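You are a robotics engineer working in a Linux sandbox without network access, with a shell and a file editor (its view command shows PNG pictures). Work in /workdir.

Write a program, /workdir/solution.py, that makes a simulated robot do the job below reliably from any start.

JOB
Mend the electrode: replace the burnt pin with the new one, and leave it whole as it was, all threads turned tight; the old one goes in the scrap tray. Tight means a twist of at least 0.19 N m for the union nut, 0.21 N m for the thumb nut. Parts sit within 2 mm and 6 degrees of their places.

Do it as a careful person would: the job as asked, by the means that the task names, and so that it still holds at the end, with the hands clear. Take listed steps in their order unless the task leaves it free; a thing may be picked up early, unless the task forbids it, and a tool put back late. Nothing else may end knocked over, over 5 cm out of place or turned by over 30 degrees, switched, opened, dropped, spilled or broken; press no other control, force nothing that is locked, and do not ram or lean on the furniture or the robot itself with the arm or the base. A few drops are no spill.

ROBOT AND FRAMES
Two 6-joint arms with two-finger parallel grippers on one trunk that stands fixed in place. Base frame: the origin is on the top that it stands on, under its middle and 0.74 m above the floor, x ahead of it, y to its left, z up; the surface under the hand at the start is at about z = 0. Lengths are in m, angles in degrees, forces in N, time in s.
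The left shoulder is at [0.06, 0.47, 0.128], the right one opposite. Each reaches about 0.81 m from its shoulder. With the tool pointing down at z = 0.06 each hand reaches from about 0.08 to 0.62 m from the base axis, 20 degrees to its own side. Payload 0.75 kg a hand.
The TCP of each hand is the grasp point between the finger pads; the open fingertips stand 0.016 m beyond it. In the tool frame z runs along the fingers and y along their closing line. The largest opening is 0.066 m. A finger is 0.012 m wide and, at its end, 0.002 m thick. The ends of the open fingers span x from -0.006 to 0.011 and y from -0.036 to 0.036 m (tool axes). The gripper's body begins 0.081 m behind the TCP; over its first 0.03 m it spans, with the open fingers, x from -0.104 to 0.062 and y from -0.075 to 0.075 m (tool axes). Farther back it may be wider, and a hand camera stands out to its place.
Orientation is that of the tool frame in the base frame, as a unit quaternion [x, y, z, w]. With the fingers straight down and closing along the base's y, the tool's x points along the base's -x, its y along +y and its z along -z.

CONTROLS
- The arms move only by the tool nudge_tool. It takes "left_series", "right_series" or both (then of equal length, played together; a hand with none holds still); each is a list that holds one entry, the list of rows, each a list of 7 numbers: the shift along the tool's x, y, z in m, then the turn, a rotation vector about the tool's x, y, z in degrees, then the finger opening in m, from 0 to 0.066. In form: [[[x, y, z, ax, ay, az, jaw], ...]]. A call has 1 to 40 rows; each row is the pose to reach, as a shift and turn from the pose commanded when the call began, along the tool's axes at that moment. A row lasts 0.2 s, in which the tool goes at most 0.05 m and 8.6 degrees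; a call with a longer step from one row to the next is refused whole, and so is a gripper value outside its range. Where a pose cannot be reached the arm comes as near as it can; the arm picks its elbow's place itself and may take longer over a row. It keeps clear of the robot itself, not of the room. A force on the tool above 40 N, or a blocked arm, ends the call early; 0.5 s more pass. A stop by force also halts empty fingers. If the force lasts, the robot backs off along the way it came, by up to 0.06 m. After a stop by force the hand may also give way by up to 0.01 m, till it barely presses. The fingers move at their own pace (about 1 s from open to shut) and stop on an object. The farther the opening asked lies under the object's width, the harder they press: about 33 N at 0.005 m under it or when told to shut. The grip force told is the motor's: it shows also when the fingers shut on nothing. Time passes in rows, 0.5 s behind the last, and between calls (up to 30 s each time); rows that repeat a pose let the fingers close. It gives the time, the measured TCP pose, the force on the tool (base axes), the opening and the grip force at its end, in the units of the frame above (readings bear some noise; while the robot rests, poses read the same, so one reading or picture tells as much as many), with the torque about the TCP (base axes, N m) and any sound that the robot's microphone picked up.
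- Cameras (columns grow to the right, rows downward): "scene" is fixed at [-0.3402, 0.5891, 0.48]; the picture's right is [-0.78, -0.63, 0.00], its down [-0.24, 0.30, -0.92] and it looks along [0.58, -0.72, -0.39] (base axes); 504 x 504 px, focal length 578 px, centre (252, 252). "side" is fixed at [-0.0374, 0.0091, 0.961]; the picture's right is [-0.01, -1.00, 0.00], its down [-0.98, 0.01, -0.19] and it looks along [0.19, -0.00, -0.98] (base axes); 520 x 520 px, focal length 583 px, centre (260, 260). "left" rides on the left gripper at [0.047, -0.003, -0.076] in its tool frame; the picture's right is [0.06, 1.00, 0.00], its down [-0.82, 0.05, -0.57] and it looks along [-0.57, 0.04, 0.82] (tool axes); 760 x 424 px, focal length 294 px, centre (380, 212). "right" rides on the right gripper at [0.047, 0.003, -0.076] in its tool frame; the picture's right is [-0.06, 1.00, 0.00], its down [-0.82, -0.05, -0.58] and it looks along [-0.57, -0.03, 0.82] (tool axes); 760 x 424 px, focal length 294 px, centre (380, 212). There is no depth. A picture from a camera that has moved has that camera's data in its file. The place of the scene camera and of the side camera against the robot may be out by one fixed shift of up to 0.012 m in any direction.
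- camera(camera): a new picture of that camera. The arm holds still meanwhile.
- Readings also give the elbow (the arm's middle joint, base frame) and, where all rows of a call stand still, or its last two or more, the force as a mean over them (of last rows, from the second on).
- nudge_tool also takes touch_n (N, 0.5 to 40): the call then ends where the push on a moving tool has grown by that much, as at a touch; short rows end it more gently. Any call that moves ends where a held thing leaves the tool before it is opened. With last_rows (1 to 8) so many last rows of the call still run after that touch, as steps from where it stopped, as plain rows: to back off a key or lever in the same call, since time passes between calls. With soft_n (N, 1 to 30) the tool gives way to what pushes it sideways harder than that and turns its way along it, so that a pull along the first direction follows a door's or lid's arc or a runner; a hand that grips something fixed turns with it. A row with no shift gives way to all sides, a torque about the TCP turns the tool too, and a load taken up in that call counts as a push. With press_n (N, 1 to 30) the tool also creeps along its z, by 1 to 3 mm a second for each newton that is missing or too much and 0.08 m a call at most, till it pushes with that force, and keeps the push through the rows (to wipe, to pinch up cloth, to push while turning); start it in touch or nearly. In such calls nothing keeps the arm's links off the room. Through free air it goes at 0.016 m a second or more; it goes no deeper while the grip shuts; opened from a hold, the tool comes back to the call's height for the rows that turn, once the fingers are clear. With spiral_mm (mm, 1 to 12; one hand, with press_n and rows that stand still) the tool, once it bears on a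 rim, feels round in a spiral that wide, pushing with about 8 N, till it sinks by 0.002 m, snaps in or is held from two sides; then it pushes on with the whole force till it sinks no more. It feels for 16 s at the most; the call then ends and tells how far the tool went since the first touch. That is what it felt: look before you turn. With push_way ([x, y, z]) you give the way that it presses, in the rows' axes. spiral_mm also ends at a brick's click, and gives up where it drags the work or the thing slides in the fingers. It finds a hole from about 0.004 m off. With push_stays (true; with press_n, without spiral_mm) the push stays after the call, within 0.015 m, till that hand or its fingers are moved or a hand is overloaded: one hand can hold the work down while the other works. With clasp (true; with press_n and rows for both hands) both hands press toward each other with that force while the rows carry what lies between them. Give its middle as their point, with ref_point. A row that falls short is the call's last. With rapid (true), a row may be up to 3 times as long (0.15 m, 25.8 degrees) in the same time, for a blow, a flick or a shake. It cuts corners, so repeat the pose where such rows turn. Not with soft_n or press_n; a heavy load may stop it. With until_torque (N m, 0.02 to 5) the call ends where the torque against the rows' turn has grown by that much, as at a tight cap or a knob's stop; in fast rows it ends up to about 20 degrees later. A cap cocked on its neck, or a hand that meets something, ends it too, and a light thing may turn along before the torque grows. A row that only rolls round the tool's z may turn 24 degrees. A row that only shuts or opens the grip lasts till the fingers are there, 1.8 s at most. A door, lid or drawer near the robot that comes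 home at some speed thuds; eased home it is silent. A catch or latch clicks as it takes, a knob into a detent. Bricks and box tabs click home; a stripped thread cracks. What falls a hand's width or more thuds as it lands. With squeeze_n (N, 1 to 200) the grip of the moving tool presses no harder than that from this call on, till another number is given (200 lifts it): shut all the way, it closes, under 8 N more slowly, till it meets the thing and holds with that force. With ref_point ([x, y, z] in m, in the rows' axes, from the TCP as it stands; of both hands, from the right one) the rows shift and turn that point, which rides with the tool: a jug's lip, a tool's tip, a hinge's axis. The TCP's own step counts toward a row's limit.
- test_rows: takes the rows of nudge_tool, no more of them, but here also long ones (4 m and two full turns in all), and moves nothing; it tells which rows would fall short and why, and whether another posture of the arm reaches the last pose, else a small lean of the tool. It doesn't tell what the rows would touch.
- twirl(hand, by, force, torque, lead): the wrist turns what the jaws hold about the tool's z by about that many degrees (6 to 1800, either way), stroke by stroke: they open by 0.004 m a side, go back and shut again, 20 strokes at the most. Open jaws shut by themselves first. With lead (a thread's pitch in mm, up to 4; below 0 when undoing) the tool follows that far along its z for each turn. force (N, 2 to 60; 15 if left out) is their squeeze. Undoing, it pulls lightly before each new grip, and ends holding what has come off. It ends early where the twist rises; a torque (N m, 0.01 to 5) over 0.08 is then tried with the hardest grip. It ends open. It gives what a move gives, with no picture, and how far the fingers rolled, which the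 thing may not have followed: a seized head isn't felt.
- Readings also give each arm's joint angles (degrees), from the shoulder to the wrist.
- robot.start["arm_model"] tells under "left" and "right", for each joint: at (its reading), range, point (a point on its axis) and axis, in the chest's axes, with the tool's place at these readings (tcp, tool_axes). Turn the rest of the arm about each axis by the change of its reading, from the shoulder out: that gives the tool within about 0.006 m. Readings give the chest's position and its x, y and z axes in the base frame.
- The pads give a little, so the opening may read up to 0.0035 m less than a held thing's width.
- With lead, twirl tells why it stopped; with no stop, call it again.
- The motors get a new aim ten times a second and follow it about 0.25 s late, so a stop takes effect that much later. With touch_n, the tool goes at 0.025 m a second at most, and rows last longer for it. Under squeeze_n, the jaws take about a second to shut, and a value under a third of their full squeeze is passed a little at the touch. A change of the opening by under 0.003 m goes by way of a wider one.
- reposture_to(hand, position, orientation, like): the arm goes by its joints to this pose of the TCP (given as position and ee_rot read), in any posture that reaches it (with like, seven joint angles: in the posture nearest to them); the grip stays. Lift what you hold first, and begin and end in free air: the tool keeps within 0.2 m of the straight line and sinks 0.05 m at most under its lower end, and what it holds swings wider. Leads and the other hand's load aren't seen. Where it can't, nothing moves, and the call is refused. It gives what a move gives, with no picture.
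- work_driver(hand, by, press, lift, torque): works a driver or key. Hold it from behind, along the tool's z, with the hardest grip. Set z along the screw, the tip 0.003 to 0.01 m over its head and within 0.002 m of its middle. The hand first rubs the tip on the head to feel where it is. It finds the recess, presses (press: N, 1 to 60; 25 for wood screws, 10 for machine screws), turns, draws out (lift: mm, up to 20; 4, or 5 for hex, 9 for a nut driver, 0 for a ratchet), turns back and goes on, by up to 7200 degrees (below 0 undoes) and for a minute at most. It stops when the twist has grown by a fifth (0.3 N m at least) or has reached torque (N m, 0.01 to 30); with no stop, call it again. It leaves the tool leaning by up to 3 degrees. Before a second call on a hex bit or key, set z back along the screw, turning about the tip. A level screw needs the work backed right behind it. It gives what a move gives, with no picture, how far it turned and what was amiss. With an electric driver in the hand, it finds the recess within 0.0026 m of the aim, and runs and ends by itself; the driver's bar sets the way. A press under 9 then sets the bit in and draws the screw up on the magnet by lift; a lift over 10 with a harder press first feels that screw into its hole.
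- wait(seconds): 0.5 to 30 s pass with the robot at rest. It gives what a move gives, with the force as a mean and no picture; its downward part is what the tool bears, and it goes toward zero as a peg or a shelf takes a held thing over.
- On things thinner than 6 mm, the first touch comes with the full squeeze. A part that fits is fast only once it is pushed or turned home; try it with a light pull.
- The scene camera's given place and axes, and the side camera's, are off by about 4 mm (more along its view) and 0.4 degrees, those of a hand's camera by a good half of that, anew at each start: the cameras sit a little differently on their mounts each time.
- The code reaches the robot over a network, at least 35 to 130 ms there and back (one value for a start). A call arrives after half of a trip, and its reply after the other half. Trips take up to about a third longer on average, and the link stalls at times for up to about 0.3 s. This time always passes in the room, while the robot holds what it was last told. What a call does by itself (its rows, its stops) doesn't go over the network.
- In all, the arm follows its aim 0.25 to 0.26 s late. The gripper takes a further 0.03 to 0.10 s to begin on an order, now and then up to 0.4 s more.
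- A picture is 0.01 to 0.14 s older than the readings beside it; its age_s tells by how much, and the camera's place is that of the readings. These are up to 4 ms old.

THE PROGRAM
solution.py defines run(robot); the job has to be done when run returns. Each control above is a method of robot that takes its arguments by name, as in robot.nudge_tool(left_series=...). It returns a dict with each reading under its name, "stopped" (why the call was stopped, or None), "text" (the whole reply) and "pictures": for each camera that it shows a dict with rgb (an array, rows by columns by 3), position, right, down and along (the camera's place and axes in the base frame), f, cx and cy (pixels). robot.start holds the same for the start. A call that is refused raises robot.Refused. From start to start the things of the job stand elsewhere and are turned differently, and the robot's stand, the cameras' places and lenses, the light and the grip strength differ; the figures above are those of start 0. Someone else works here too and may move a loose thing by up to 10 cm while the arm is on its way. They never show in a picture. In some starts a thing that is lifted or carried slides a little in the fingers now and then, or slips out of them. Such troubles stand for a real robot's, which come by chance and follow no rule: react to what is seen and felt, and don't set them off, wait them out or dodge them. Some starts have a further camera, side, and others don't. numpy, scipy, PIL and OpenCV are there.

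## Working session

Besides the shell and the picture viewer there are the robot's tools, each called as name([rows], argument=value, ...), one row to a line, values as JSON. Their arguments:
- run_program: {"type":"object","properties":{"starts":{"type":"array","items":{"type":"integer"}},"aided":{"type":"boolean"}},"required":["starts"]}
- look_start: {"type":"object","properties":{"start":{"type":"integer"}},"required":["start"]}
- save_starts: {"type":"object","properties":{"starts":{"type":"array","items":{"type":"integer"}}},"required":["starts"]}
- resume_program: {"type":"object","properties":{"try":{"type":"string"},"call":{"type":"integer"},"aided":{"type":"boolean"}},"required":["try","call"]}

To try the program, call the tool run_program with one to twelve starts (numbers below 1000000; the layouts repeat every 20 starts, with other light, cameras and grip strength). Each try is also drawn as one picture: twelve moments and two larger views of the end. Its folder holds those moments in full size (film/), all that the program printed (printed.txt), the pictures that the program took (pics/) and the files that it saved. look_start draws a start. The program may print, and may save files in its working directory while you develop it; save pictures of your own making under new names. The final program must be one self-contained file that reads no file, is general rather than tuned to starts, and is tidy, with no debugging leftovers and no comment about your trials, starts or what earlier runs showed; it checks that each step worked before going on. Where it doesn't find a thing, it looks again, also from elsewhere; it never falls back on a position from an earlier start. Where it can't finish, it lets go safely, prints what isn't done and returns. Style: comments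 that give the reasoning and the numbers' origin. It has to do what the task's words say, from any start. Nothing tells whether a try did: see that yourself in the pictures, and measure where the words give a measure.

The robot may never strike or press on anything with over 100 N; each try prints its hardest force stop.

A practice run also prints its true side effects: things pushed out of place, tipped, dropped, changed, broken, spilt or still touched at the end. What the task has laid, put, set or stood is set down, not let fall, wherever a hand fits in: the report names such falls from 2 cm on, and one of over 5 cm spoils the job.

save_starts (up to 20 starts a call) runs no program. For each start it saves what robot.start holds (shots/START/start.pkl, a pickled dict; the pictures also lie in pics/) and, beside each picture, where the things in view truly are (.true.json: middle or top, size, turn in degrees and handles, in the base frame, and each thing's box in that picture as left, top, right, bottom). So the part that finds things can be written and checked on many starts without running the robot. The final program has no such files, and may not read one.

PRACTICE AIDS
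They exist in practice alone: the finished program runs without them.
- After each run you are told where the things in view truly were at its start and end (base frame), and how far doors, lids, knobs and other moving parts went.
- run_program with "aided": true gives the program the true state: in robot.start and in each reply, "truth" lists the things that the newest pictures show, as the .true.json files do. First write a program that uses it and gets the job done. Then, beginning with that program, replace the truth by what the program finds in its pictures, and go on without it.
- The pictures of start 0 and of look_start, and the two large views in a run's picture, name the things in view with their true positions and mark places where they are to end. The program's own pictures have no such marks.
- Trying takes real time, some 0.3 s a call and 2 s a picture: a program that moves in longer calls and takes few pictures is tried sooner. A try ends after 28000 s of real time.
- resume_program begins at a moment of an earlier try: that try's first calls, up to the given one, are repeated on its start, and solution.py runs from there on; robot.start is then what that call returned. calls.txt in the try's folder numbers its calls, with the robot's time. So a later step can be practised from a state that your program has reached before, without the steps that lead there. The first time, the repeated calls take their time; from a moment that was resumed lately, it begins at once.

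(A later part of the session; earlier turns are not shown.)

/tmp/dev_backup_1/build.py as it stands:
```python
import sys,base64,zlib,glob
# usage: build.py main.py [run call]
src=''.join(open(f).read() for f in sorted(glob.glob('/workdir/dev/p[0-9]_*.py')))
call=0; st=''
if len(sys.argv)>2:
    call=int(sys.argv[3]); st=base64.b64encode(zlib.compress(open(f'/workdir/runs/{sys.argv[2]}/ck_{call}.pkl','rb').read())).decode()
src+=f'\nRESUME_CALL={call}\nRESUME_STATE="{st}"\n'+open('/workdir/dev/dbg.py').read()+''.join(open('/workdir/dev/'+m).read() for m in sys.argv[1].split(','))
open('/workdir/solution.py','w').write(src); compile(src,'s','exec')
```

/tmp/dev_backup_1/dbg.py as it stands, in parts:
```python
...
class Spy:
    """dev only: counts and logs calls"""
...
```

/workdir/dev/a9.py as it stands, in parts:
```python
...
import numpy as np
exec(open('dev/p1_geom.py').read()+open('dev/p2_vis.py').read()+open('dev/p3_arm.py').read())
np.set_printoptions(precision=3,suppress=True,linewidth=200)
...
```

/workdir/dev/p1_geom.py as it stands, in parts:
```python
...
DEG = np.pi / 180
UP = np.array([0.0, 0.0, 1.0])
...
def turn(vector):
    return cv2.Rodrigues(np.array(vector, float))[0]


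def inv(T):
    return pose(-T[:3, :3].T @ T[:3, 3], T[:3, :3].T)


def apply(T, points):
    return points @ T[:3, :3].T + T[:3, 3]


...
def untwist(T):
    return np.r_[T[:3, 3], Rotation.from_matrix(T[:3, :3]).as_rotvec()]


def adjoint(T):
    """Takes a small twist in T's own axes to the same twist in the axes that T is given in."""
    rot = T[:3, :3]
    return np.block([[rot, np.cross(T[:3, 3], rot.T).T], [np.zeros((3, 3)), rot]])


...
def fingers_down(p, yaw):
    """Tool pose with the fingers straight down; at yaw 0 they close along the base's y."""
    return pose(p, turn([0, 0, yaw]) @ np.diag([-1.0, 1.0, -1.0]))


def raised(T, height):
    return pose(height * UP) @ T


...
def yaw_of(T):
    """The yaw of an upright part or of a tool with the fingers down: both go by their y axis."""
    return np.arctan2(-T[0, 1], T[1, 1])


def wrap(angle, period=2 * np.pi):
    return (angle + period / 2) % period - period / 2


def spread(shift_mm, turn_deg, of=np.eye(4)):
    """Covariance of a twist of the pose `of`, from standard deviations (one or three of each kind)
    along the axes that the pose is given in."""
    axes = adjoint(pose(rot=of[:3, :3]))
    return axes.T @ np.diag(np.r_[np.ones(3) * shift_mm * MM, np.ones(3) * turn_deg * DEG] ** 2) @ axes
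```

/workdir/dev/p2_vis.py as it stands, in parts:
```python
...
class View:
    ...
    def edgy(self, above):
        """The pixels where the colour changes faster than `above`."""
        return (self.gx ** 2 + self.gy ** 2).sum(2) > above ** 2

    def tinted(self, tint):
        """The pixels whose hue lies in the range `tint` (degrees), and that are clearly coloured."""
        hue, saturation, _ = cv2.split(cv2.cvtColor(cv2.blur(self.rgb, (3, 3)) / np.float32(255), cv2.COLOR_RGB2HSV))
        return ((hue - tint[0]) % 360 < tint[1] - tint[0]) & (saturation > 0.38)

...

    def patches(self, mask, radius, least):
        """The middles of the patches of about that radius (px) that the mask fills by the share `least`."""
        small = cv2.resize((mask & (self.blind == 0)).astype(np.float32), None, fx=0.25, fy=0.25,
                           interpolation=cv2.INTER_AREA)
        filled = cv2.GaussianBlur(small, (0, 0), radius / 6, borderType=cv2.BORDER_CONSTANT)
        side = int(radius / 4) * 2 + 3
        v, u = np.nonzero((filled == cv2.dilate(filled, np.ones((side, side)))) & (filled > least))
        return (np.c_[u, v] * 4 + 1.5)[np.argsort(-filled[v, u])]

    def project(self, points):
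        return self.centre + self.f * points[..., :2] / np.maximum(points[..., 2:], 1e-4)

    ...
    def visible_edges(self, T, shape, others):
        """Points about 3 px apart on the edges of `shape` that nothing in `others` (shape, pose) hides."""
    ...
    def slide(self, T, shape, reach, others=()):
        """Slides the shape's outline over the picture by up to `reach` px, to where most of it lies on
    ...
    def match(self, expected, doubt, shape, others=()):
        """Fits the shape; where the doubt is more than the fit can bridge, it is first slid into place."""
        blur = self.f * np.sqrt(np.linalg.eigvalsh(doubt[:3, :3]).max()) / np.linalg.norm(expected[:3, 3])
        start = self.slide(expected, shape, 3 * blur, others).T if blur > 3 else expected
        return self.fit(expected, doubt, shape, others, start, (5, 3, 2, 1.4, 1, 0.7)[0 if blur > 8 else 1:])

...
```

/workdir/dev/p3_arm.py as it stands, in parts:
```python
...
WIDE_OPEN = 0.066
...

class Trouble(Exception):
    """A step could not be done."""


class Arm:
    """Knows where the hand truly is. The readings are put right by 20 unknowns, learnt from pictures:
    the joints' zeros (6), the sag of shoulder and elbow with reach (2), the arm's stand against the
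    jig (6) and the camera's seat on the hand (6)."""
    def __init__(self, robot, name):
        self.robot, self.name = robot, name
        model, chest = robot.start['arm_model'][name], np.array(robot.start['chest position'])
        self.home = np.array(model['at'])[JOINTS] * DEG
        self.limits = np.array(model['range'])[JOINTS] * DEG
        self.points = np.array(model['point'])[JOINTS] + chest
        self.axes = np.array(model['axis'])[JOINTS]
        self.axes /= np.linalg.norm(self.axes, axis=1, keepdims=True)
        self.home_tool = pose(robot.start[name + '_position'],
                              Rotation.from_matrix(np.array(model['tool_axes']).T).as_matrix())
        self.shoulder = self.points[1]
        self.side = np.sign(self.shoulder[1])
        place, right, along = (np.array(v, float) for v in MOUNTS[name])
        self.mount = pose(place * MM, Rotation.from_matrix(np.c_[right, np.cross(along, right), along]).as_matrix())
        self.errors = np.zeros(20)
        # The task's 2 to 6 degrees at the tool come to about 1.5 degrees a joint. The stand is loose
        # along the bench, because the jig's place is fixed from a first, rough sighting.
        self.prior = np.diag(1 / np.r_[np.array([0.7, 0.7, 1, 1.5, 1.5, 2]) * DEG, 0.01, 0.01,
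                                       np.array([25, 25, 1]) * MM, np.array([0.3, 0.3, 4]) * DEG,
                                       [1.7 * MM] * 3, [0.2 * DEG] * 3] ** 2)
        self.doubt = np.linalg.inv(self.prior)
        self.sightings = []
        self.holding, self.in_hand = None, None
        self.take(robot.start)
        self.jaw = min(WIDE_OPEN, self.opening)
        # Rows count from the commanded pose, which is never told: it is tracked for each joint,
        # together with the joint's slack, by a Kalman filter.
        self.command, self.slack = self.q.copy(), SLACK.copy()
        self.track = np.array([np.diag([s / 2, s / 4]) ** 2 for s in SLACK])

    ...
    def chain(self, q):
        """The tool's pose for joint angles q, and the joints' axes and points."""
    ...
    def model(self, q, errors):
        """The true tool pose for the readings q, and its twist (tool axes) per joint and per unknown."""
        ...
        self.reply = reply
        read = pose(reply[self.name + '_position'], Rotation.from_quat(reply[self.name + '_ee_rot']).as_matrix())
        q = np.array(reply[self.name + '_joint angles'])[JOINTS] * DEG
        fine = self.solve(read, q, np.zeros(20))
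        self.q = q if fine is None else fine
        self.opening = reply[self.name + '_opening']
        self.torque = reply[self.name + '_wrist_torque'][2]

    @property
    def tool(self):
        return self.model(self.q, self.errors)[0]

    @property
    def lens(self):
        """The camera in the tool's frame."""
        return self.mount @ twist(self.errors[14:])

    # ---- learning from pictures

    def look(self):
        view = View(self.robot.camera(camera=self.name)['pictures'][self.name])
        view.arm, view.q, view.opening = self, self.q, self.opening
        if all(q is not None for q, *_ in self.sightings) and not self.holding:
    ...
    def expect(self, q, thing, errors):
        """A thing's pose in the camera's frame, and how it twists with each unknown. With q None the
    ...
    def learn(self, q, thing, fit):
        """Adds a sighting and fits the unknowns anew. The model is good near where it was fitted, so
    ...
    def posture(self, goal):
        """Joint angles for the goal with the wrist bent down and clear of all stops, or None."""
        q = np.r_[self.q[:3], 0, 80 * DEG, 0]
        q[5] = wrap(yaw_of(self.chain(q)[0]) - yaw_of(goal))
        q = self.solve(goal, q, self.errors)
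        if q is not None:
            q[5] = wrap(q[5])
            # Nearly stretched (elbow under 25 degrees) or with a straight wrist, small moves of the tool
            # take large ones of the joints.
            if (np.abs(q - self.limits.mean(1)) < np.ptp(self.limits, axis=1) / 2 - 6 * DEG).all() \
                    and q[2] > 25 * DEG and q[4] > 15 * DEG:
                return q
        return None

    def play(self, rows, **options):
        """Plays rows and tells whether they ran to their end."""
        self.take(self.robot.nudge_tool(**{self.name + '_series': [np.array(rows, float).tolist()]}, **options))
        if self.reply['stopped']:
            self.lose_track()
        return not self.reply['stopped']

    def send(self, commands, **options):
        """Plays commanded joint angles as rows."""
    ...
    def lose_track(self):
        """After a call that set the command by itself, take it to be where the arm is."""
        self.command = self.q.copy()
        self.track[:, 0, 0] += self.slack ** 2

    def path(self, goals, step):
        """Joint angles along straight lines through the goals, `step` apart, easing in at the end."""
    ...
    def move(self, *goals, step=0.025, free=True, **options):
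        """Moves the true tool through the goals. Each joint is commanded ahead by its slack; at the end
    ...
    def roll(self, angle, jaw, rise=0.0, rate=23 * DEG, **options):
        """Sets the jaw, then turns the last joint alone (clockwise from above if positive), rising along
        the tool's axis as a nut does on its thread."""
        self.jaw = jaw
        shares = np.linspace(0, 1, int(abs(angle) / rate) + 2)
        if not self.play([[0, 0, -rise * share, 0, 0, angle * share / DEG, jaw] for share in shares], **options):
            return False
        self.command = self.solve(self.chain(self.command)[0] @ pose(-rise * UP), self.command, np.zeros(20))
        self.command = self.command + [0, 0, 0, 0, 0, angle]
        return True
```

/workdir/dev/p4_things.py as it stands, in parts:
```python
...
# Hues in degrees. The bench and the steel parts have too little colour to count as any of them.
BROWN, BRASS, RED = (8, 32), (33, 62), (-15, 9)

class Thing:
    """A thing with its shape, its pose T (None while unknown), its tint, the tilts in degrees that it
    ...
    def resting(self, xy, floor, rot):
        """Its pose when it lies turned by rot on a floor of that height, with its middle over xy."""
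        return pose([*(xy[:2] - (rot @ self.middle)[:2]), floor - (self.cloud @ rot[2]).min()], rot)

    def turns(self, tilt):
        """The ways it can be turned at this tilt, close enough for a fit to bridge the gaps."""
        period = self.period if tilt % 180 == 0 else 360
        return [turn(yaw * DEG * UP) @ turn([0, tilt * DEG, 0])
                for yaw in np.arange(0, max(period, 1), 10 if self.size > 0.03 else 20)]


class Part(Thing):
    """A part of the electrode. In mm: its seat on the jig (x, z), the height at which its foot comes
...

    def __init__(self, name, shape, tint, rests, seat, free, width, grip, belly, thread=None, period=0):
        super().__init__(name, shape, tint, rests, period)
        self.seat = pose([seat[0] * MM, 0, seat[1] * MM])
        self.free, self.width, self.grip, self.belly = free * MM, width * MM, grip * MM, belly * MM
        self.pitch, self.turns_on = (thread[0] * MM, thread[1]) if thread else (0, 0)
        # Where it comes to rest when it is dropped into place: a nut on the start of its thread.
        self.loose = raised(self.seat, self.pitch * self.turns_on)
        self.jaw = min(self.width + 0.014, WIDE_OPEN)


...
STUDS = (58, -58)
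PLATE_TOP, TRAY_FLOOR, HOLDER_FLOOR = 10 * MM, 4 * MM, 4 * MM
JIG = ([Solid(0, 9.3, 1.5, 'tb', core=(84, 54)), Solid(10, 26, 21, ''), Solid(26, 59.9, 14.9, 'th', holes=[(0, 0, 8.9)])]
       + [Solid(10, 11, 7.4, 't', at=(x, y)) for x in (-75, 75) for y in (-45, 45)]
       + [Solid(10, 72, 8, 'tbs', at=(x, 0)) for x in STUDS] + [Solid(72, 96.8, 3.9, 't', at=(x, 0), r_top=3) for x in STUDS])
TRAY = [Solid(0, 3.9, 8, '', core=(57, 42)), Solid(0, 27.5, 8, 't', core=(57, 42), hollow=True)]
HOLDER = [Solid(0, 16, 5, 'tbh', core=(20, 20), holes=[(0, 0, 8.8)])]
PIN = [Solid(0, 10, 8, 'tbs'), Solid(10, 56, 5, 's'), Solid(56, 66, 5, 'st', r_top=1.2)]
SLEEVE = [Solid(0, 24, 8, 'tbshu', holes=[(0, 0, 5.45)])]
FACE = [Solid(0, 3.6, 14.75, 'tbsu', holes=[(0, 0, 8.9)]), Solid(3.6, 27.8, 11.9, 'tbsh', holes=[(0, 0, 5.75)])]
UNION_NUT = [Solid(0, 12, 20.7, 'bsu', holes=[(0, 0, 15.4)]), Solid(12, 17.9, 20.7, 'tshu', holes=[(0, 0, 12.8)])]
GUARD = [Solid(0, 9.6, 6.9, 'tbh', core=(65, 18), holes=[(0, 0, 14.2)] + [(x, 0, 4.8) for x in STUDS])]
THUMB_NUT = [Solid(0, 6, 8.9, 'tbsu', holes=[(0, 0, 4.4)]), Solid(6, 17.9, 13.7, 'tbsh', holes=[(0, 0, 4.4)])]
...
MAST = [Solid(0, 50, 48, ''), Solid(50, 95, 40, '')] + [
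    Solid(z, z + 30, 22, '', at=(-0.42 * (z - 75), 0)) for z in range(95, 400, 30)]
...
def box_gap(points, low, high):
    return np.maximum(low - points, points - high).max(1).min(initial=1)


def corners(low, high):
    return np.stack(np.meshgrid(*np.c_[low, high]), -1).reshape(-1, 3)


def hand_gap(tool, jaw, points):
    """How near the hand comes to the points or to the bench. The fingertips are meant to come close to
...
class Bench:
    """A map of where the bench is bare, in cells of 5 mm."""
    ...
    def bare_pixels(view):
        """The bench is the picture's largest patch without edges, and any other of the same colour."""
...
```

```bash
cd /workdir; cat shots/0/pics/000_side.true.json | python3 -c "import json,sys; d=json.load(sys.stdin); [print(x) for x in (d if isinstance(d,list) else d.items())]"; python3 - <<'E'
import pickle,numpy as np
for n in range(20):
    s=pickle.load(open(f'/workdir/shots/{n}/start.pkl','rb'))
    print(n,s['left_position'],s['right_position'],s['chest position'],list(s['pictures']),s['left_joint angles'])
print(s['arm_model']['right'])
E
ls runs/011_start0; nproc; free -g
```

```text
('time_s', 0.0)
('things', [{'name': 'new pin', 'centre': [0.21, -0.19, 0.037], 'size': [0.016, 0.016, 0.066], 'yaw': -90.0, 'tilt': 0, 'foot_top_z': [0.004, 0.07], 'box': [373, 219, 386, 234]}, {'name': 'copper electrode face', 'centre': [0.15, 0.0, 0.074], 'size': [0.03, 0.03, 0.028], 'yaw': -90.0, 'tilt': 0, 'foot_top_z': [0.06, 0.088], 'box': [256, 248, 272, 265]}, {'name': 'spatter guard', 'centre': [0.15, 0.0, 0.077], 'size': [0.144, 0.05, 0.01], 'yaw': -90.0, 'tilt': 0, 'foot_top_z': [0.072, 0.082], 'box': [217, 240, 312, 274]}, {'name': 'union nut', 'centre': [0.15, 0.0, 0.061], 'size': [0.042, 0.042, 0.018], 'yaw': -90.0, 'tilt': 0,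 'foot_top_z': [0.052, 0.07]}, {'name': 'thumb nut', 'centre': [0.15, 0.058, 0.091], 'size': [0.028, 0.028, 0.018], 'yaw': -90.0, 'tilt': 0, 'foot_top_z': [0.082, 0.1], 'box': [217, 246, 235, 265]}, {'name': 'thumb nut', 'centre': [0.15, -0.058, 0.091], 'size': [0.028, 0.028, 0.018], 'yaw': -90.0, 'tilt': 0, 'foot_top_z': [0.082, 0.1], 'box': [293, 245, 312, 264]}, {'name': 'burnt pin', 'centre': [0.15, 0.0, 0.073], 'size': [0.016, 0.016, 0.066], 'yaw': -90.0, 'tilt': 0, 'foot_top_z': [0.04, 0.106], 'box': [261, 252, 268, 259]}, {'name': 'scrap tray', 'top': [0.21, 0.26, 0.004], 'size': [0.124, 0.094], 'yaw': -87.0}, {'name': 'leaflet', 'centre': [0.455, 0.018, 0.133], 'size': [0.42, 0.193, 0.265], 'yaw': -79.0, 'tilt': 0, 'foot_top_z': [0.0, 0.265], 'box': [116, 0, 388, 170]}, {'name': 'scrap tray', 'centre': [0.21, 0.26, 0.014], 'size': [0.13, 0.1, 0.028], 'yaw': -87.0, 'tilt': 0, 'foot_top_z': [0.0, 0.028], 'box': [66, 198, 148, 264]}])
0 [0.3329, 0.1166, 0.2547] [0.3121, -0.1636, 0.2554] [-0.0002, -0.0001, 0.1281] ['scene', 'right', 'left', 'side'] [52.3, 19.6, 0.0, 58.2, 0.0, 103.2, 52.0]
1 [0.2721, 0.096, 0.3008] [0.3285, -0.1295, 0.2551] [-0.0, 0.0002, 0.1277] ['scene', 'right', 'left', 'side'] [60.4, 18.7, 0.0, 50.4, 0.0, 111.8, 60.1]
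2 [0.3304, 0.1235, 0.2547] [0.3307, -0.1234, 0.2551] [-0.0, 0.0, 0.1279] ['scene', 'right', 'left', 'side'] [52.0, 17.9, 0.0, 60.8, 0.0, 102.3, 51.8]
3 [0.3188, 0.1517, 0.2551] [0.3334, -0.1167, 0.2547] [-0.0, -0.0001, 0.128] ['scene', 'right', 'left', 'side'] [50.9, 11.2, 0.0, 70.3, 0.0, 99.4, 50.6]
4 [0.2721, 0.0965, 0.3005] [0.3139, -0.1601, 0.2556] [-0.0001, 0.0001, 0.128] ['scene', 'right', 'left', 'side'] [60.4, 18.7, 0.0, 50.5, 0.1, 111.8, 60.1]
5 [0.3227, 0.1433, 0.2549] [0.3324, -0.119, 0.2546] [-0.0002, 0.0, 0.1283] ['scene', 'right', 'left', 'side'] [51.2, 13.2, 0.0, 67.6, 0.0, 100.2, 50.9]
6 [0.3217, 0.146, 0.2549] [0.2712, -0.0985, 0.2982] [-0.0, -0.0001, 0.1282] ['scene', 'right', 'left', 'side'] [51.1, 12.5, 0.0, 68.5, 0.0, 99.8, 50.8]
7 [0.3288, 0.1278, 0.2551] [0.3366, -0.1065, 0.2545] [0.0001, 0.0002, 0.128] ['scene', 'right', 'left', 'side'] [51.8, 16.9, 0.0, 62.2, 0.1, 101.8, 51.6]
8 [0.3186, 0.1517, 0.2548] [0.3293, -0.1271, 0.255] [-0.0001, 0.0, 0.1281] ['scene', 'right', 'left', 'side'] [50.9, 11.2, 0.0, 70.4, 0.0, 99.4, 50.6]
9 [0.3248, 0.1383, 0.2552] [0.3351, -0.1112, 0.2545] [-0.0001, 0.0001, 0.1279] ['scene', 'right', 'left', 'side'] [51.4, 14.3, 0.0, 65.9, 0.0, 100.7, 51.1]
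10 [0.3214, 0.146, 0.2554] [0.3223, -0.1429, 0.2552] [-0.0001, 0.0001, 0.128] ['scene', 'right', 'left', 'side'] [51.1, 12.5, 0.0, 68.5, 0.0, 99.8, 50.8]
11 [0.3337, 0.1134, 0.2549] [0.3125, -0.1647, 0.2763] [0.0, -0.0001, 0.1281] ['scene', 'right', 'left', 'side'] [52.5, 20.3, 0.0, 57.0, 0.0, 103.6, 52.1]
12 [0.329, 0.1273, 0.2549] [0.3101, -0.1687, 0.2551] [-0.0, -0.0, 0.1279] ['scene', 'right', 'left', 'side'] [51.8, 16.8, 0.0, 62.3, 0.1, 101.7, 51.5]
13 [0.2542, 0.1373, 0.3005] [0.3158, -0.1584, 0.2554] [-0.0001, 0.0002, 0.128] ['scene', 'right', 'left', 'side'] [59.7, 7.8, 0.0, 66.1, 0.0, 106.8, 59.5]
14 [0.3247, 0.1377, 0.2554] [0.3042, -0.1801, 0.2552] [-0.0, -0.0, 0.1279] ['scene', 'right', 'left', 'side'] [51.4, 14.4, 0.0, 65.8, 0.0, 100.7, 51.1]
15 [0.3234, 0.1408, 0.2547] [0.3214, -0.144, 0.2547] [0.0001, -0.0001, 0.1278] ['scene', 'right', 'left', 'side'] [51.3, 13.8, 0.0, 66.8, 0.0, 100.4, 51.1]
16 [0.3236, 0.1412, 0.2805] [0.2722, -0.0943, 0.2771] [-0.0001, -0.0001, 0.1278] ['scene', 'right', 'left', 'side'] [51.3, 15.0, 0.0, 60.0, 0.1, 105.9, 51.1]
17 [0.3147, 0.1607, 0.2547] [0.3314, -0.1218, 0.2551] [-0.0, -0.0, 0.128] ['scene', 'right', 'left', 'side'] [50.6, 9.2, 0.0, 73.2, 0.0, 98.6, 50.3]
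18 [0.3169, 0.155, 0.255] [0.3361, -0.1068, 0.2542] [0.0003, 0.0, 0.128] ['scene', 'right', 'left', 'side'] [50.8, 10.4, 0.0, 71.5, 0.1, 99.0, 50.5]
19 [0.3264, 0.1345, 0.2548] [0.3163, -0.1542, 0.2552] [-0.0, 0.0, 0.1281] ['scene', 'right', 'left', 'side'] [51.5, 15.1, 0.0, 64.8, 0.1, 100.9, 51.2]
{'at': [50.85, 10.38, 0.0, 71.42, 0.19, 99.08, 50.43], 'range': [[-175.0, 175.0], [-104.0, 70.0], [0.0, 0.0], [2.0, 178.0], [-175.0, 175.0], [-105.0, 126.0], [-175.0, 175.0]], 'point': [[0.06, -0.47, -0.048], [0.06, -0.47, 0.0], [0.06, -0.47, 0.0], [0.1311, -0.3826, 0.2844], [0.2561, -0.2291, 0.3129], [0.3186, -0.1523, 0.3272], [0.3173, -0.1534, 0.2224]], 'axis': [[0.0, 0.0, 1.0], [-0.7755, 0.6313, 0.0], [0.0, 0.0, 0.0], [-0.7755, 0.6313, 0.0], [0.6248, 0.7676, 0.1426], [-0.7758, 0.6309, 0.0033], [-0.0122, -0.0099, -0.9999]], 'slides': [False, False, False, False, False, False, False], 'tcp': [0.3162, -0.1543, 0.1274], 'tool_axes': [[-0.9999, -0.0071, 0.0115], [-0.0072, 0.9999, -0.0098], [-0.0115, -0.0099, -0.9999]]}
calls.txt
ck_297.pkl
ck_325.pkl
ck_334.pkl
ck_431.pkl
ck_452.pkl
ck_473.pkl
film
film.png
log.pkl
pics
printed.txt
solution.py
2
               total        used        free      shared  buff/cache   available
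Mem:               3           0           3           0           0           3
Swap:              0           0           0
```

```bash
cd /workdir; python3 - <<'E'
import pickle,sys
sys.path.insert(0,'dev')
from lib import *
class R: pass
r=R(); r.start=pickle.load(open('shots/0/start.pkl','rb'))
for name in ('left','right'):
    a=Arm(r,name)
    for p,yaw in (((.17,.31,.25),0),((.13,.34,.28),-90),((.15,.34,.27),-90),((.13,.24,.28),-90),((.13,.14,.28),-90),((.15,0,.1),0),((.15,0,.1),90),((.15,0,.1),-90),((.15,-.1,.05),0),((.15,-.13,.17),0),((.0,.3,.02),0),((.15,.35,.02),0)):
        G=fingers_down([p[0],p[1]*a.side,p[2]],yaw*a.side*DEG); q=a.posture(G)
        print(name,p,yaw,None if q is None else q/DEG)
E
sed -n 1,200p runs/011_start0/printed.txt | grep -v "^checkpoint" | tail -60 | cut -c1-220
```

```text
left (0.17, 0.31, 0.25) 0 [ 55.47 -31.07 114.54   0.04  96.55  55.43]
left (0.13, 0.34, 0.28) -90 [ 61.65 -38.78 113.19  -0.03 105.63 -28.41]
left (0.15, 0.34, 0.27) -90 [ 55.25 -37.31 114.39  -0.03 102.95 -34.8 ]
left (0.13, 0.24, 0.28) -90 [ 73.05 -21.67 101.88  -0.02  99.83 -17.  ]
left (0.13, 0.14, 0.28) -90 [ 78.01  -3.5   84.16  -0.01  99.39 -12.04]
left (0.15, 0, 0.1) 0 [79.14 26.45 77.1   0.04 76.46 79.09]
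left (0.15, 0, 0.1) 90 None
left (0.15, 0, 0.1) -90 [ 79.15  26.4   77.19  -0.01  76.46 -10.89]
left (0.15, -0.1, 0.05) 0 [81.01 53.78 37.65  0.04 88.58 80.97]
left (0.15, -0.13, 0.17) 0 None
left (0.0, 0.3, 0.02) 0 [109.4  -17.16 152.23   0.06  44.91 109.31]
left (0.15, 0.35, 0.02) 0 [ 53.11 -23.99 157.48   0.05  46.53  53.03]
right (0.17, 0.31, 0.25) 0 [ 55.43 -31.08 114.56   0.04  96.55  55.39]
right (0.13, 0.34, 0.28) -90 [ 61.56 -38.69 113.16  -0.02 105.59 -28.5 ]
right (0.15, 0.34, 0.27) -90 [ 55.19 -37.21 114.35  -0.02 102.91 -34.87]
right (0.13, 0.24, 0.28) -90 [ 72.98 -21.59 101.83  -0.01  99.81 -17.08]
right (0.13, 0.14, 0.28) -90 [ 77.96  -3.42  84.08  -0.01  99.4  -12.1 ]
right (0.15, 0, 0.1) 0 [79.14 26.43 77.14  0.05 76.44 79.08]
right (0.15, 0, 0.1) 90 None
right (0.15, 0, 0.1) -90 [ 79.11  26.48  77.06  -0.    76.51 -10.94]
right (0.15, -0.1, 0.05) 0 [81.01 53.72 37.76  0.05 88.53 80.96]
right (0.15, -0.13, 0.17) 0 None
right (0.0, 0.3, 0.02) 0 [109.41 -17.16 152.25   0.06  44.91 109.32]
right (0.15, 0.35, 0.02) 0 [ 53.06 -23.98 157.49   0.06  46.52  52.97]
392 710.0 right open [149.76   0.24  79.66] tilt [0.04 0.02] yaw 0.1  F [-1.2 -3.6  1.1] T [-0.26, -0.06, 0.0] o 29.8 0.0
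393 snap
394 712.3 right go [149.88   1.5  145.48] tilt [-0.15 -0.45] yaw -0.2 miss [ 0.12 -1.5   4.52] 0.51 F [ 4.4 15.9  2.7] T [-0.18, -0.03, 0.02] o 29.8 0.1
395 snap
{'name': 'insulating sleeve', 'centre': [0.15, 0.0, 0.062], 'size': [0.016, 0.016, 0.024], 'yaw': -88.0, 'tilt': 0, 'foot_top_z': [0.05, 0.074]}
396 716.5 right go [ 206.86 -277.13  152.19] tilt [0.27 0.89] yaw 0.2 miss [ 1.14  0.13 -2.19] 0.96 F [1.4 2.9 1.1] T [-0.05, -0.12, 0.02] o 39.8 0.0
402 726.0 right go [ 208.01 -276.97   65.8 ] tilt [0.06 0.07] yaw 0.2 miss [-0.01 -0.03  0.2 ] 0.25 F [-1.5 -1.6 -0.3] T [0.11, -0.01, -0.06] o 39.8 0.0
403 snap
406 731.6 right go [ 207.56 -277.16   31.38] tilt [-0.12  0.  ] yaw 0.4 miss [ 0.44  0.16 -0.38] 0.38 F [1.5 2.4 1.1] T [-0.24, 0.12, 0.08] o 39.8 0.1
407 733.0 right shut [ 207.86 -277.27   31.38] tilt [-0.12  0.01] yaw -0.2  F [2.  0.9 0.3] T [-0.17, 0.25, -0.03] o 23.2 32.6
408 snap
409 735.8 right go [ 207.97 -278.95  149.12] tilt [ 0.06 -0.03] yaw -0.2 miss [0.03 1.95 0.88] 0.22 F [ 0.8  2.6 -2.1] T [-0.05, -0.05, 0.01] o 23.2 32.9
410 snap
411 739.9 right go [152.63  -1.41 146.69] tilt [-0.02 -0.68] yaw -0.1 miss [-2.63  1.41  3.31] 0.69 F [ 1.2  1.3 -1.5] T [-0.22, 0.15, 0.03] o 23.2 32.8
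413 743.2 right go [150.47   0.08 142.25] tilt [ 0.19 -0.21] yaw -0.1 miss [-0.47 -0.08  0.75] 0.29 F [-0.5 -4.2 -3.7] T [0.08, 0.09, 0.0] o 23.2 33.0
414 sight right 0.7 380 tool shift [ 0.02 -0.02  0.04] [-0.01  0.01  0.01]
415 744.8 right go [150.5    0.26 142.49] tilt [ 0.19 -0.22] yaw -0.0 miss [-0.5  -0.26  0.51] 0.29 F [1.2 2.2 0.1] T [-0.29, 0.14, -0.02] o 23.2 33.0
416 748.7 right go [150.59   1.27  92.93] tilt [0.38 0.13] yaw 0.4 miss [-0.59 -1.27 -1.93] 0.54 F [1.2 7.2 0.5] T [-0.15, -0.09, 0.0] o 23.2 33.0
417 snap
418 750.7 right open [150.59   1.46  92.82] tilt [0.27 0.13] yaw 0.2  F [0.8 2.8 1.8] T [-0.28, -0.05, 0.03] o 40.2 0.1
419 snap
420 753.2 right go [150.49   1.4  146.57] tilt [ 0.19 -0.34] yaw 0.2 miss [-0.49 -1.4   3.43] 0.42 F [ 3.8 14.8  2.6] T [-0.07, 0.0, -0.01] o 40.2 0.1
421 snap
{'name': 'copper electrode face', 'centre': [0.15, 0.001, 0.074], 'size': [0.03, 0.03, 0.028], 'yaw': -90.0, 'tilt': 0, 'foot_top_z': [0.06, 0.088]}
422 757.4 right go [ 130.19 -279.07  154.78] tilt [0.58 1.07] yaw 0.1 miss [ 0.81  0.07 -4.78] 1.23 F [-1.1 -1.   1.1] T [-0.22, 0.01, 0.01] o 54.2 0.0
425 762.9 right go [ 131.12 -278.97   53.34] tilt [-0.12 -0.26] yaw 0.3 miss [-0.12 -0.03  0.66] 0.40 F [-1.1  1.4 -4.2] T [0.21, -0.2, 0.05] o 54.2 0.0
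426 snap
427 765.7 right go [ 131.18 -279.31   18.74] tilt [-0.01 -0.21] yaw -0.0 miss [-0.18  0.31  0.26] 0.21 F [-0.1 -0.4 -2.2] T [-0.04, 0.02, 0.02] o 54.2 0.1
428 767.1 right shut [ 131.07 -278.82   18.76] tilt [-0.01  0.02] yaw 0.1  F [-2.4  0.   0.3] T [0.21, -0.18, 0.04] o 41.2 32.7
429 snap
430 770.2 right go [ 130.91 -279.85  148.85] tilt [0.15 0.14] yaw 0.1 miss [0.09 0.85 1.15] 0.23 F [-0.8 -1.2 -3.5] T [0.21, -0.2, 0.02] o 41.2 32.7
431 snap
432 774.3 right go [150.72  -0.23 146.02] tilt [-0.14 -0.69] yaw -0.1 miss [-0.72  0.23  3.98] 0.71 F [-1.7 -4.9 -3.6] T [0.25, -0.16, -0.03] o 41.2 32.3
436 780.6 right go [150.16   0.13 114.7 ] tilt [0.06 0.01] yaw 0.0 miss [-0.16 -0.13  0.3 ] 0.08 F [ 0.6 -0.1 -1.2] T [0.07, -0.12, 0.03] o 41.2 32.7
437 sight right 0.66 384 tool shift [ 0.02 -0.05 -0.01] [ 0.01 -0.    0.01]
441 786.5 right go [150.18   0.47 114.31] tilt [0.06 0.13] yaw 0.1 miss [-0.18 -0.47  0.69] 0.16 F [1.1 4.3 0.8] T [-0.24, -0.02, 0.02] o 41.2 33.0
442 789.8 right go [150.69  -0.05  74.68] tilt [ 0.03 -0.09] yaw -0.0 miss [-0.69  0.05  0.32] 0.11 F [2.9 5.3 1. ] T [-0.16, 0.03, 0.05] o 41.2 32.7
443 snap
444 791.8 right open [150.68   0.05  74.58] tilt [ 0.03 -0.09] yaw -0.0  F [0.8 5.6 1. ] T [-0.28, -0.05, 0.06] o 50.2 0.1
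445 snap
{'name': 'union nut', 'centre': [0.15, 0.0, 0.066], 'size': [0.042, 0.042, 0.018], 'yaw': -117.0, 'tilt': 0, 'foot_top_z': [0.057, 0.075]}
452 802.1 right go [150.39  -0.74  75.17] tilt [ 0.03 -0.2 ] yaw -0.2 miss [-0.39  0.74 -0.17] 0.26 F [-1.6 -2.3 -1. ] T [-0.03, -0.06, 0.03] o 50.2 0.1
454 run yaw -83.64 z 74.2 cmd lag 0.31 F [1.4 6.9 2.6] T [-0.36, 0.02, 0.1] 0.0408 32.3 []
{'name': 'union nut', 'centre': [0.15, 0.0, 0.064], 'size': [0.042, 0.042, 0.018], 'yaw': -75.0, 'tilt': 0, 'foot_top_z': [0.055, 0.073]}
457 run yaw -83.89 z 73.3 cmd lag 0.53 F [-1.9 -8.2  1. ] T [0.28, -0.03, 0.02] 0.0407 32.8 []
{'name': 'union nut', 'centre': [0.15, 0.0, 0.063], 'size': [0.042, 0.042, 0.018], 'yaw': -34.0, 'tilt': 0, 'foot_top_z': [0.054, 0.072]}
460 run yaw -84.21 z 72.3 cmd lag 0.39 F [1.1 5.3 1. ] T [-0.38, 0.26, 0.06] 0.0415 33.1 []
{'name': 'union nut', 'centre': [0.15, 0.0, 0.062], 'size': [0.042, 0.042, 0.018], 'yaw': 6.0, 'tilt': 0, 'foot_top_z': [0.053, 0.071]}
463 STOPPED nudge_tool stopped in row 10 (right hand): the torque grew by the amount asked; the commanded pose is now the measured one
463 run yaw 130.35 z 72.0 cmd lag 0.0 F [2.  5.1 1.7] T [-0.26, 0.02, -0.08] 0.0403 32.2 []
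{'name': 'union nut', 'centre': [0.15, 0.0, 0.061], 'size': [0.042, 0.042, 0.018], 'yaw': -96.0, 'tilt': 0, 'foot_top_z': [0.052, 0.07]}
465 -3 yaw 129.33 z 72.0 cmd lag 1.91 F [-0.2 -0.5 -0.6] T [0.19, 0.26, 0.18] 0.0402 32.0 []
466 -3 yaw 126.41 z 72.0 cmd lag 2.0 F [ 0.3 -0.5  0.6] T [-0.05, 0.37, 0.19] 0.0402 32.7 []
467 -3 yaw 123.74 z 72.0 cmd lag 2.38 F [-1.1 -6.5 -1. ] T [0.17, 0.18, 0.25] 0.0402 32.3 []
468 -3 yaw 121.12 z 72.0 cmd lag 2.77 F [2.3 9.8 2.5] T [-0.46, 0.09, 0.31] 0.0402 32.1 []
469 -3 yaw 118.35 z 71.9 cmd lag 2.95 F [2.2 9.1 3.7] T [-0.39, 0.08, 0.37] 0.0402 33.0 []
470 -3 yaw 115.33 z 71.9 cmd lag 2.86 F [ 1.  -0.5 -0.5] T [-0.02, 0.31, 0.35] 0.0402 32.0 []
471 -3 yaw 112.75 z 71.9 cmd lag 3.32 F [2.4 9.1 0.9] T [-0.39, 0.1, 0.46] 0.0402 32.4 []
473 snap
{'name': 'union nut', 'centre': [0.15, 0.0, 0.061], 'size': [0.042, 0.042, 0.018], 'yaw': -113.0, 'tilt': 0, 'foot_top_z': [0.052, 0.07]}
```

```bash
cd /workdir; python3 - <<'E'
import re
p='dev/p3_arm.py'; s=open(p).read()
s=s.replace("""        self.side = np.sign(self.shoulder[1])
""","""        self.side = np.sign(self.shoulder[1])
        self.clockwise = np.sign(self.axes[5] @ self.home_tool[:3, 2])   # the arms are mirror images
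""")
s=s.replace("q[5] = wrap(yaw_of(self.chain(q)[0]) - yaw_of(goal))","q[5] = self.clockwise * wrap(yaw_of(self.chain(q)[0]) - yaw_of(goal))")
s=s.replace("self.command = self.command + [0, 0, 0, 0, 0, angle]","self.command = self.command + [0, 0, 0, 0, 0, self.clockwise * angle]")
s=s.replace('''    @property
    def lens(self):''','''    @property
    def rolled(self):
        """The last joint's angle, clockwise from above."""
        return self.clockwise * self.q[5]

    @property
    def lens(self):''')
s=s.replace('''class Trouble(Exception):
    """A step could not be done."""
''','''class Trouble(Exception):
    """A step could not be done."""


class Slipped(Trouble):
    """The part has left the fingers."""
''')
s=s.replace('''        if self.reply['stopped']:
            self.lose_track()
        return not''','''        if self.reply['stopped']:
            self.lose_track()
        if self.holding and self.opening < 0.003:
            raise Slipped(f'the {self.holding.name} slipped out of the {self.name} hand')
        return not''')
open(p,'w').write(s)
E
cat > dev/p5_scene.py <<'E'
# ---------------------------------------------------------------- where things are, and ways between them

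MARGIN = 0.012       # room kept in free moves, which stray by up to 6 mm
FOUND = 0.58         # share of a shape's edges that a right pose explains at the least


class Scene:
    """Keeps track of all things, looks for them, and moves the hands among them."""

    def __init__(self, robot):
        self.arms = [Arm(robot, name) for name in ('left', 'right')]
        self.jig, self.mast = Thing('jig', JIG), Thing('trunk', MAST, T=np.eye(4))
        self.tray, self.holder = Thing('scrap tray', TRAY, RED, period=180), Thing('holder', HOLDER, period=90)
        self.thumb_nuts = [Part('thumb nut', THUMB_NUT, BRASS, (0, 51, 90, 180), (x, 82), free=97, width=27.4,
                                grip=18.5, belly=12, thread=(1.25, 6.4), tight=0.21) for x in STUDS]
        self.guard = Part('spatter guard', GUARD, BROWN, (0,), (0, 72), free=106, width=49.8, grip=17, belly=5,
                          period=180)
        self.union_nut = Part('union nut', UNION_NUT, BRASS, (0, 90, 180), (0, 52), free=106, width=41.4, grip=19,
                              belly=9, thread=(1.5, 3.05), tight=0.19)
        self.face = Part('electrode face', FACE, COPPER, (0, 97, 180), (0, 60), free=106, width=23.8, grip=24.5,
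                         belly=14)
        self.sleeve = Part('sleeve', SLEEVE, None, (0, 90), (0, 50), free=106, width=16, grip=28.5, belly=12)
        self.old_pin, self.new_pin = (Part(name, PIN, None, (0, 94), (0, 40), free=60, width=10, grip=50, belly=30)
                                      for name in ('burnt pin', 'new pin'))
        self.assembly = [*self.thumb_nuts, self.guard, self.union_nut, self.face, self.sleeve, self.old_pin]
        self.things = [self.jig, self.mast, self.tray, self.holder, self.new_pin, *self.assembly]
        self.bench, self.busy = None, None

    def known(self, *but):
        return [thing for thing in self.things if thing.T is not None and thing not in but]

    def arm_near(self, point):
        return min(self.arms, key=lambda arm: np.linalg.norm(arm.shoulder - point))

    # ---- moving among the things

    def obstacles(self, *but):
        clouds = [apply(thing.T, thing.cloud) for thing in self.known(*but)]
        return np.vstack(clouds + ([self.bench.cloud] if self.bench else []))

    def cleared(self, arm, tool, points):
        """The tool pose, raised till the hand and what it holds have room."""
        points = points[np.linalg.norm(points[:, :2] - tool[:2, 3], axis=1) < 0.23]
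        while tool[2, 3] < 0.32:
            gap = hand_gap(tool, arm.jaw, points)
            if arm.holding:
                gap = min(gap, arm.holding.gap(tool @ arm.in_hand, points))
            if gap > MARGIN:
                break
            tool = raised(tool, max(MARGIN - gap, 0.004))
        return tool

    def travel(self, arm, goal):
        """Goes to the goal, or as far above it as leaves room. The way is straight for the joints, so the
        wrist turns the way that it can, and it is lifted over whatever stands near it."""
        if self.busy not in (None, arm):
            self.rest(self.busy)
        self.busy = arm
        points = self.obstacles(arm.holding)
        goal = self.cleared(arm, goal, points)
        end = arm.posture(goal)
        if end is None:
            raise Trouble(f'the {arm.name} arm does not reach {goal[:3, 3].round(3)}')
        x = untwist(inv(arm.tool) @ goal)
        rows = int(max(np.linalg.norm(x[:3]) / 0.022, np.linalg.norm(x[3:]) / (6 * DEG),
                       abs(end[5] - arm.q[5]) / (9 * DEG))) + 1
        way = [arm.model(q, arm.errors)[0] for q in np.linspace(arm.q, end, 2 * rows + 1)]
        need = np.array([self.cleared(arm, tool, points)[2, 3] for tool in way])
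        # Each needed height holds 15 mm to both sides, since the arm cuts corners, and falls off beyond.
        along = np.r_[0, np.cumsum([np.linalg.norm((a - b)[:2, 3]) + 0.1 * np.linalg.norm((a - b)[:3, 1])
                                    for a, b in zip(way, way[1:])])]
        lifted = need > [tool[2, 3] + 1e-6 for tool in way]
        heights = np.where(lifted, need, 0) - 1.5 * np.maximum(np.abs(along - along[:, None]) - 0.015, 0)
        way = [raised(tool, max(z - tool[2, 3], 0)) for tool, z in zip(way, heights.max(1))][::2]
        way = [tool for tool in way if np.abs(tool - arm.tool).max() > 1e-4 and np.abs(tool - goal).max() > 1e-4]
        if not arm.move(*way, goal, step=0.03, free=True):
            raise Trouble(f'the {arm.name} arm was stopped on its way: {arm.reply["stopped"]}')

    def rest(self, arm):
        """Back over its own side, where it is out of the other arm's way and above all things."""
        self.busy = arm
        self.travel(arm, fingers_down([0.17, arm.side * 0.31, 0.25], 0))
        self.busy = None

    def look_down(self, arm, point, yaw=0.0):
        """A picture taken with the open, empty hand at or over the point; None if that is out of reach."""
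        arm.jaw = WIDE_OPEN
        goal = self.cleared(arm, fingers_down(point, yaw), self.obstacles())
        if goal[2, 3] > point[2] + 0.12 or arm.posture(goal) is None:
            return None
        self.travel(arm, goal)
        return self.look(arm)

    # ---- seeing

    def look(self, arm):
        """Takes a picture. Where the jig is near, it also tells anew where the hand truly is."""
        view = arm.look()
        if arm.holding:
            arm.holding.T = arm.tool @ arm.in_hand
        if np.linalg.norm((arm.tool - self.jig.T)[:2, 3]) < 0.075:
            self.sight(view, self.jig, self.known(self.jig))
        return view

    def sight(self, view, landmark, others):
        arm, back = view.arm, inv(view.arm.camera(view))
        expected, J = arm.expect(view.q, self.jig.T, arm.errors)
        carry = adjoint(inv(self.jig.T) @ arm.tool)
        fit = view.match(expected, J @ arm.doubt @ J.T + carry @ spread(0.5, 0.2) @ carry.T, landmark.shape,
                         [(other.shape, back @ other.T) for other in others])
        if fit.share > FOUND - 0.08:
            arm.learn(view.q, self.jig.T, fit)
        return fit.share > FOUND - 0.08

    def in_front(self, view, thing, T):
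        """The other things that may hide this one at pose T, with their poses in the camera's frame."""
        back = inv(view.arm.camera(view))
        here = apply(back @ T, thing.middle)
        others = []
        for other in self.known(thing):
            there = apply(back, other.place)
            nearest = here * np.clip(there @ here / (here @ here), 0, 1)
            if np.linalg.norm(there - nearest) < thing.size + other.size:
                others.append((other.shape, back @ other.T))
        return others

    def fit(self, view, thing, T, doubt):
        """Fits the thing near the pose T. The fit's pose is in the bench's frame."""
        camera = view.arm.camera(view)
        fit = view.match(inv(camera) @ T, doubt, thing.shape, self.in_front(view, thing, T))
        fit.T = camera @ fit.T
        return fit

    def floors(self, point):
        """The heights on which a loose thing may lie near this point."""
        levels = [0.0]
        for thing, level in ((self.jig, PLATE_TOP), (self.tray, TRAY_FLOOR), (self.holder, self.holder.high[2]),
                             (self.guard, self.guard.high[2])):
            if thing.T is not None:
                outside = (np.abs(apply(inv(thing.T), point) - thing.middle) - (thing.high - thing.middle))[:2].max()
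                if outside < 0.01:
                    levels.append(thing.T[2, 3] + level)
        return levels

    def guesses(self, view, thing, uv, reach, floors):
        """For each tilt that the thing can rest at, its best pose on the line of sight through uv."""
        camera = view.arm.camera(view)
        eye, ray = camera[:3, 3], camera[:3, :3] @ view.ray(uv)
        for tilt in thing.rests:
            tried = []
            for floor in floors:
                for rot in thing.turns(tilt):
                    height = apply(thing.resting(eye, floor, rot), thing.middle)[2]
                    point = eye + ray * (height - eye[2]) / ray[2]
                    if not floor or floor in self.floors(point):
                        tried.append((view.slide(inv(camera) @ thing.resting(point, floor, rot), thing.shape, reach),
                                      floor))
            fits = []
            for slid, floor in sorted(tried, key=lambda pair: -pair[0].share * pair[0].count ** 0.25)[:3]:
                T = camera @ slid.T
                T = thing.resting(apply(T, thing.middle), floor, turn(yaw_of(T) * UP) @ turn([0, tilt * DEG, 0]))
                fits.append(self.fit(view, thing, T, spread(np.array([2, 2, view.rough]), np.array([2, 2, 10]), T)))
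            if fits:
                yield max(fits, key=lambda fit: fit.score)

    def spot(self, view, thing):
        """The poses at which the thing shows in this picture, the best first. They are looked for where
        the picture has the thing's tint or, if it has none, edges that no known thing explains."""
        camera = view.arm.camera(view)
        radius = view.f * min(thing.size, 0.05) / camera[2, 3]
        mask = view.tinted(thing.tint) if thing.tint else view.edgy(0.03)
        zone = Bench.bare_pixels(view)
        for other in self.known(thing):
            seen = inv(camera) @ other.T
            for cloud in other.clouds:
                outline = view.outline(apply(seen, cloud), 3)
                zone |= outline
                if other not in (self.jig, self.tray, self.holder, self.guard) or thing.tint == other.tint is not None:
                    mask &= ~outline
            if not thing.tint:
                mask &= ~view.near_edges(seen, other.shape, 3)
        if thing.size < 0.05:   # small things lie amid bare bench, which rules out the leaflet's pictures
            disc = cv2.getStructuringElement(cv2.MORPH_ELLIPSE, (int(radius) // 2 * 2 + 5,) * 2)
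            small = cv2.resize(zone.astype(np.uint8), None, fx=0.25, fy=0.25, interpolation=cv2.INTER_NEAREST)
            mask &= cv2.resize(cv2.morphologyEx(small, cv2.MORPH_CLOSE, disc), view.size) > 0
        fits = []
        for uv in view.patches(mask, radius, 0.08)[:5]:
            ray = camera[:3, :3] @ view.ray(uv)
            if ray[2] < -0.55:   # beyond 57 degrees from straight down, things are too far off to be made out
                floors = {floor for z in (0, 0.09) if thing in (*self.assembly, self.new_pin)
                          for floor in self.floors(camera[:3, 3] + ray * (z - camera[2, 3]) / ray[2])}
                fits += self.guesses(view, thing, uv, 0.6 * radius + 4, floors | {0.0})
        return sorted((fit for fit in fits if fit.share > FOUND - 0.08), key=lambda fit: -fit.score)
E
python3 - <<'E'
p='/workdir/dev/p4_things.py'; s=open(p).read()
s=s.replace("BROWN, BRASS, RED = (8, 32), (33, 62), (-15, 9)","BROWN, COPPER, BRASS, RED = (8, 32), (8, 32), (33, 62), (-15, 9)")
s=s.replace("thread=None, period=0):","thread=None, tight=0, period=0):")
s=s.replace("        self.jaw = min(self.width + 0.014, WIDE_OPEN)\n","""        self.jaw, self.tight = min(self.width + 0.014, WIDE_OPEN), tight

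    def gap(self, T, points):
        \"\"\"How near it comes at pose T to the points or to the bench.\"\"\"
        return min(box_gap(apply(inv(T), points), self.low, self.high), apply(T, corners(self.low, self.high))[:, 2].min())
""")
open(p,'w').write(s)
p='/workdir/dev/p2_vis.py'; s=open(p).read()
s=s.replace('''    def patches(self''','''    def near_edges(self, T, shape, reach):
        """The pixels within `reach` of the shape's edges."""
        mask = np.zeros_like(self.blind)
        u, v = self.project(apply(T, self.visible_edges(T, shape, ())[0])).round().astype(int).T
        mask[v, u] = 1
        return cv2.dilate(mask, np.ones((2 * reach + 1,) * 2)) > 0

    def patches(self''')
open(p,'w').write(s)
E
cat > dev/s1.py <<'E'
def run(robot):
    robot=Spy(robot)
    arms=[Arm(robot,n) for n in('left','right')]
    V=[]
    for arm in arms:
        arm.move(fingers_down([*arm.tool[:2,3],0.31],0),fingers_down([0.17,arm.side*0.31,0.28],0),step=.035)
    for arm in arms:
        for y in(.34,.24,.14):
            arm.move(fingers_down([.14,arm.side*y,.27],-arm.side*90*DEG)); V.append(arm.look())
        arm.move(fingers_down([0.17,arm.side*0.31,0.25],0),step=.035)
    pickle.dump([(v.arm.name,v.rgb,v.f,v.q,v.opening,v.arm.errors) for v in V],open('views.pkl','wb'))
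    pickle.dump({k:v for k,v in robot.start.items() if k!='pictures'},open('start.pkl','wb'))
E
python3 dev/build.py s1.py
```

```text
(no output)
```

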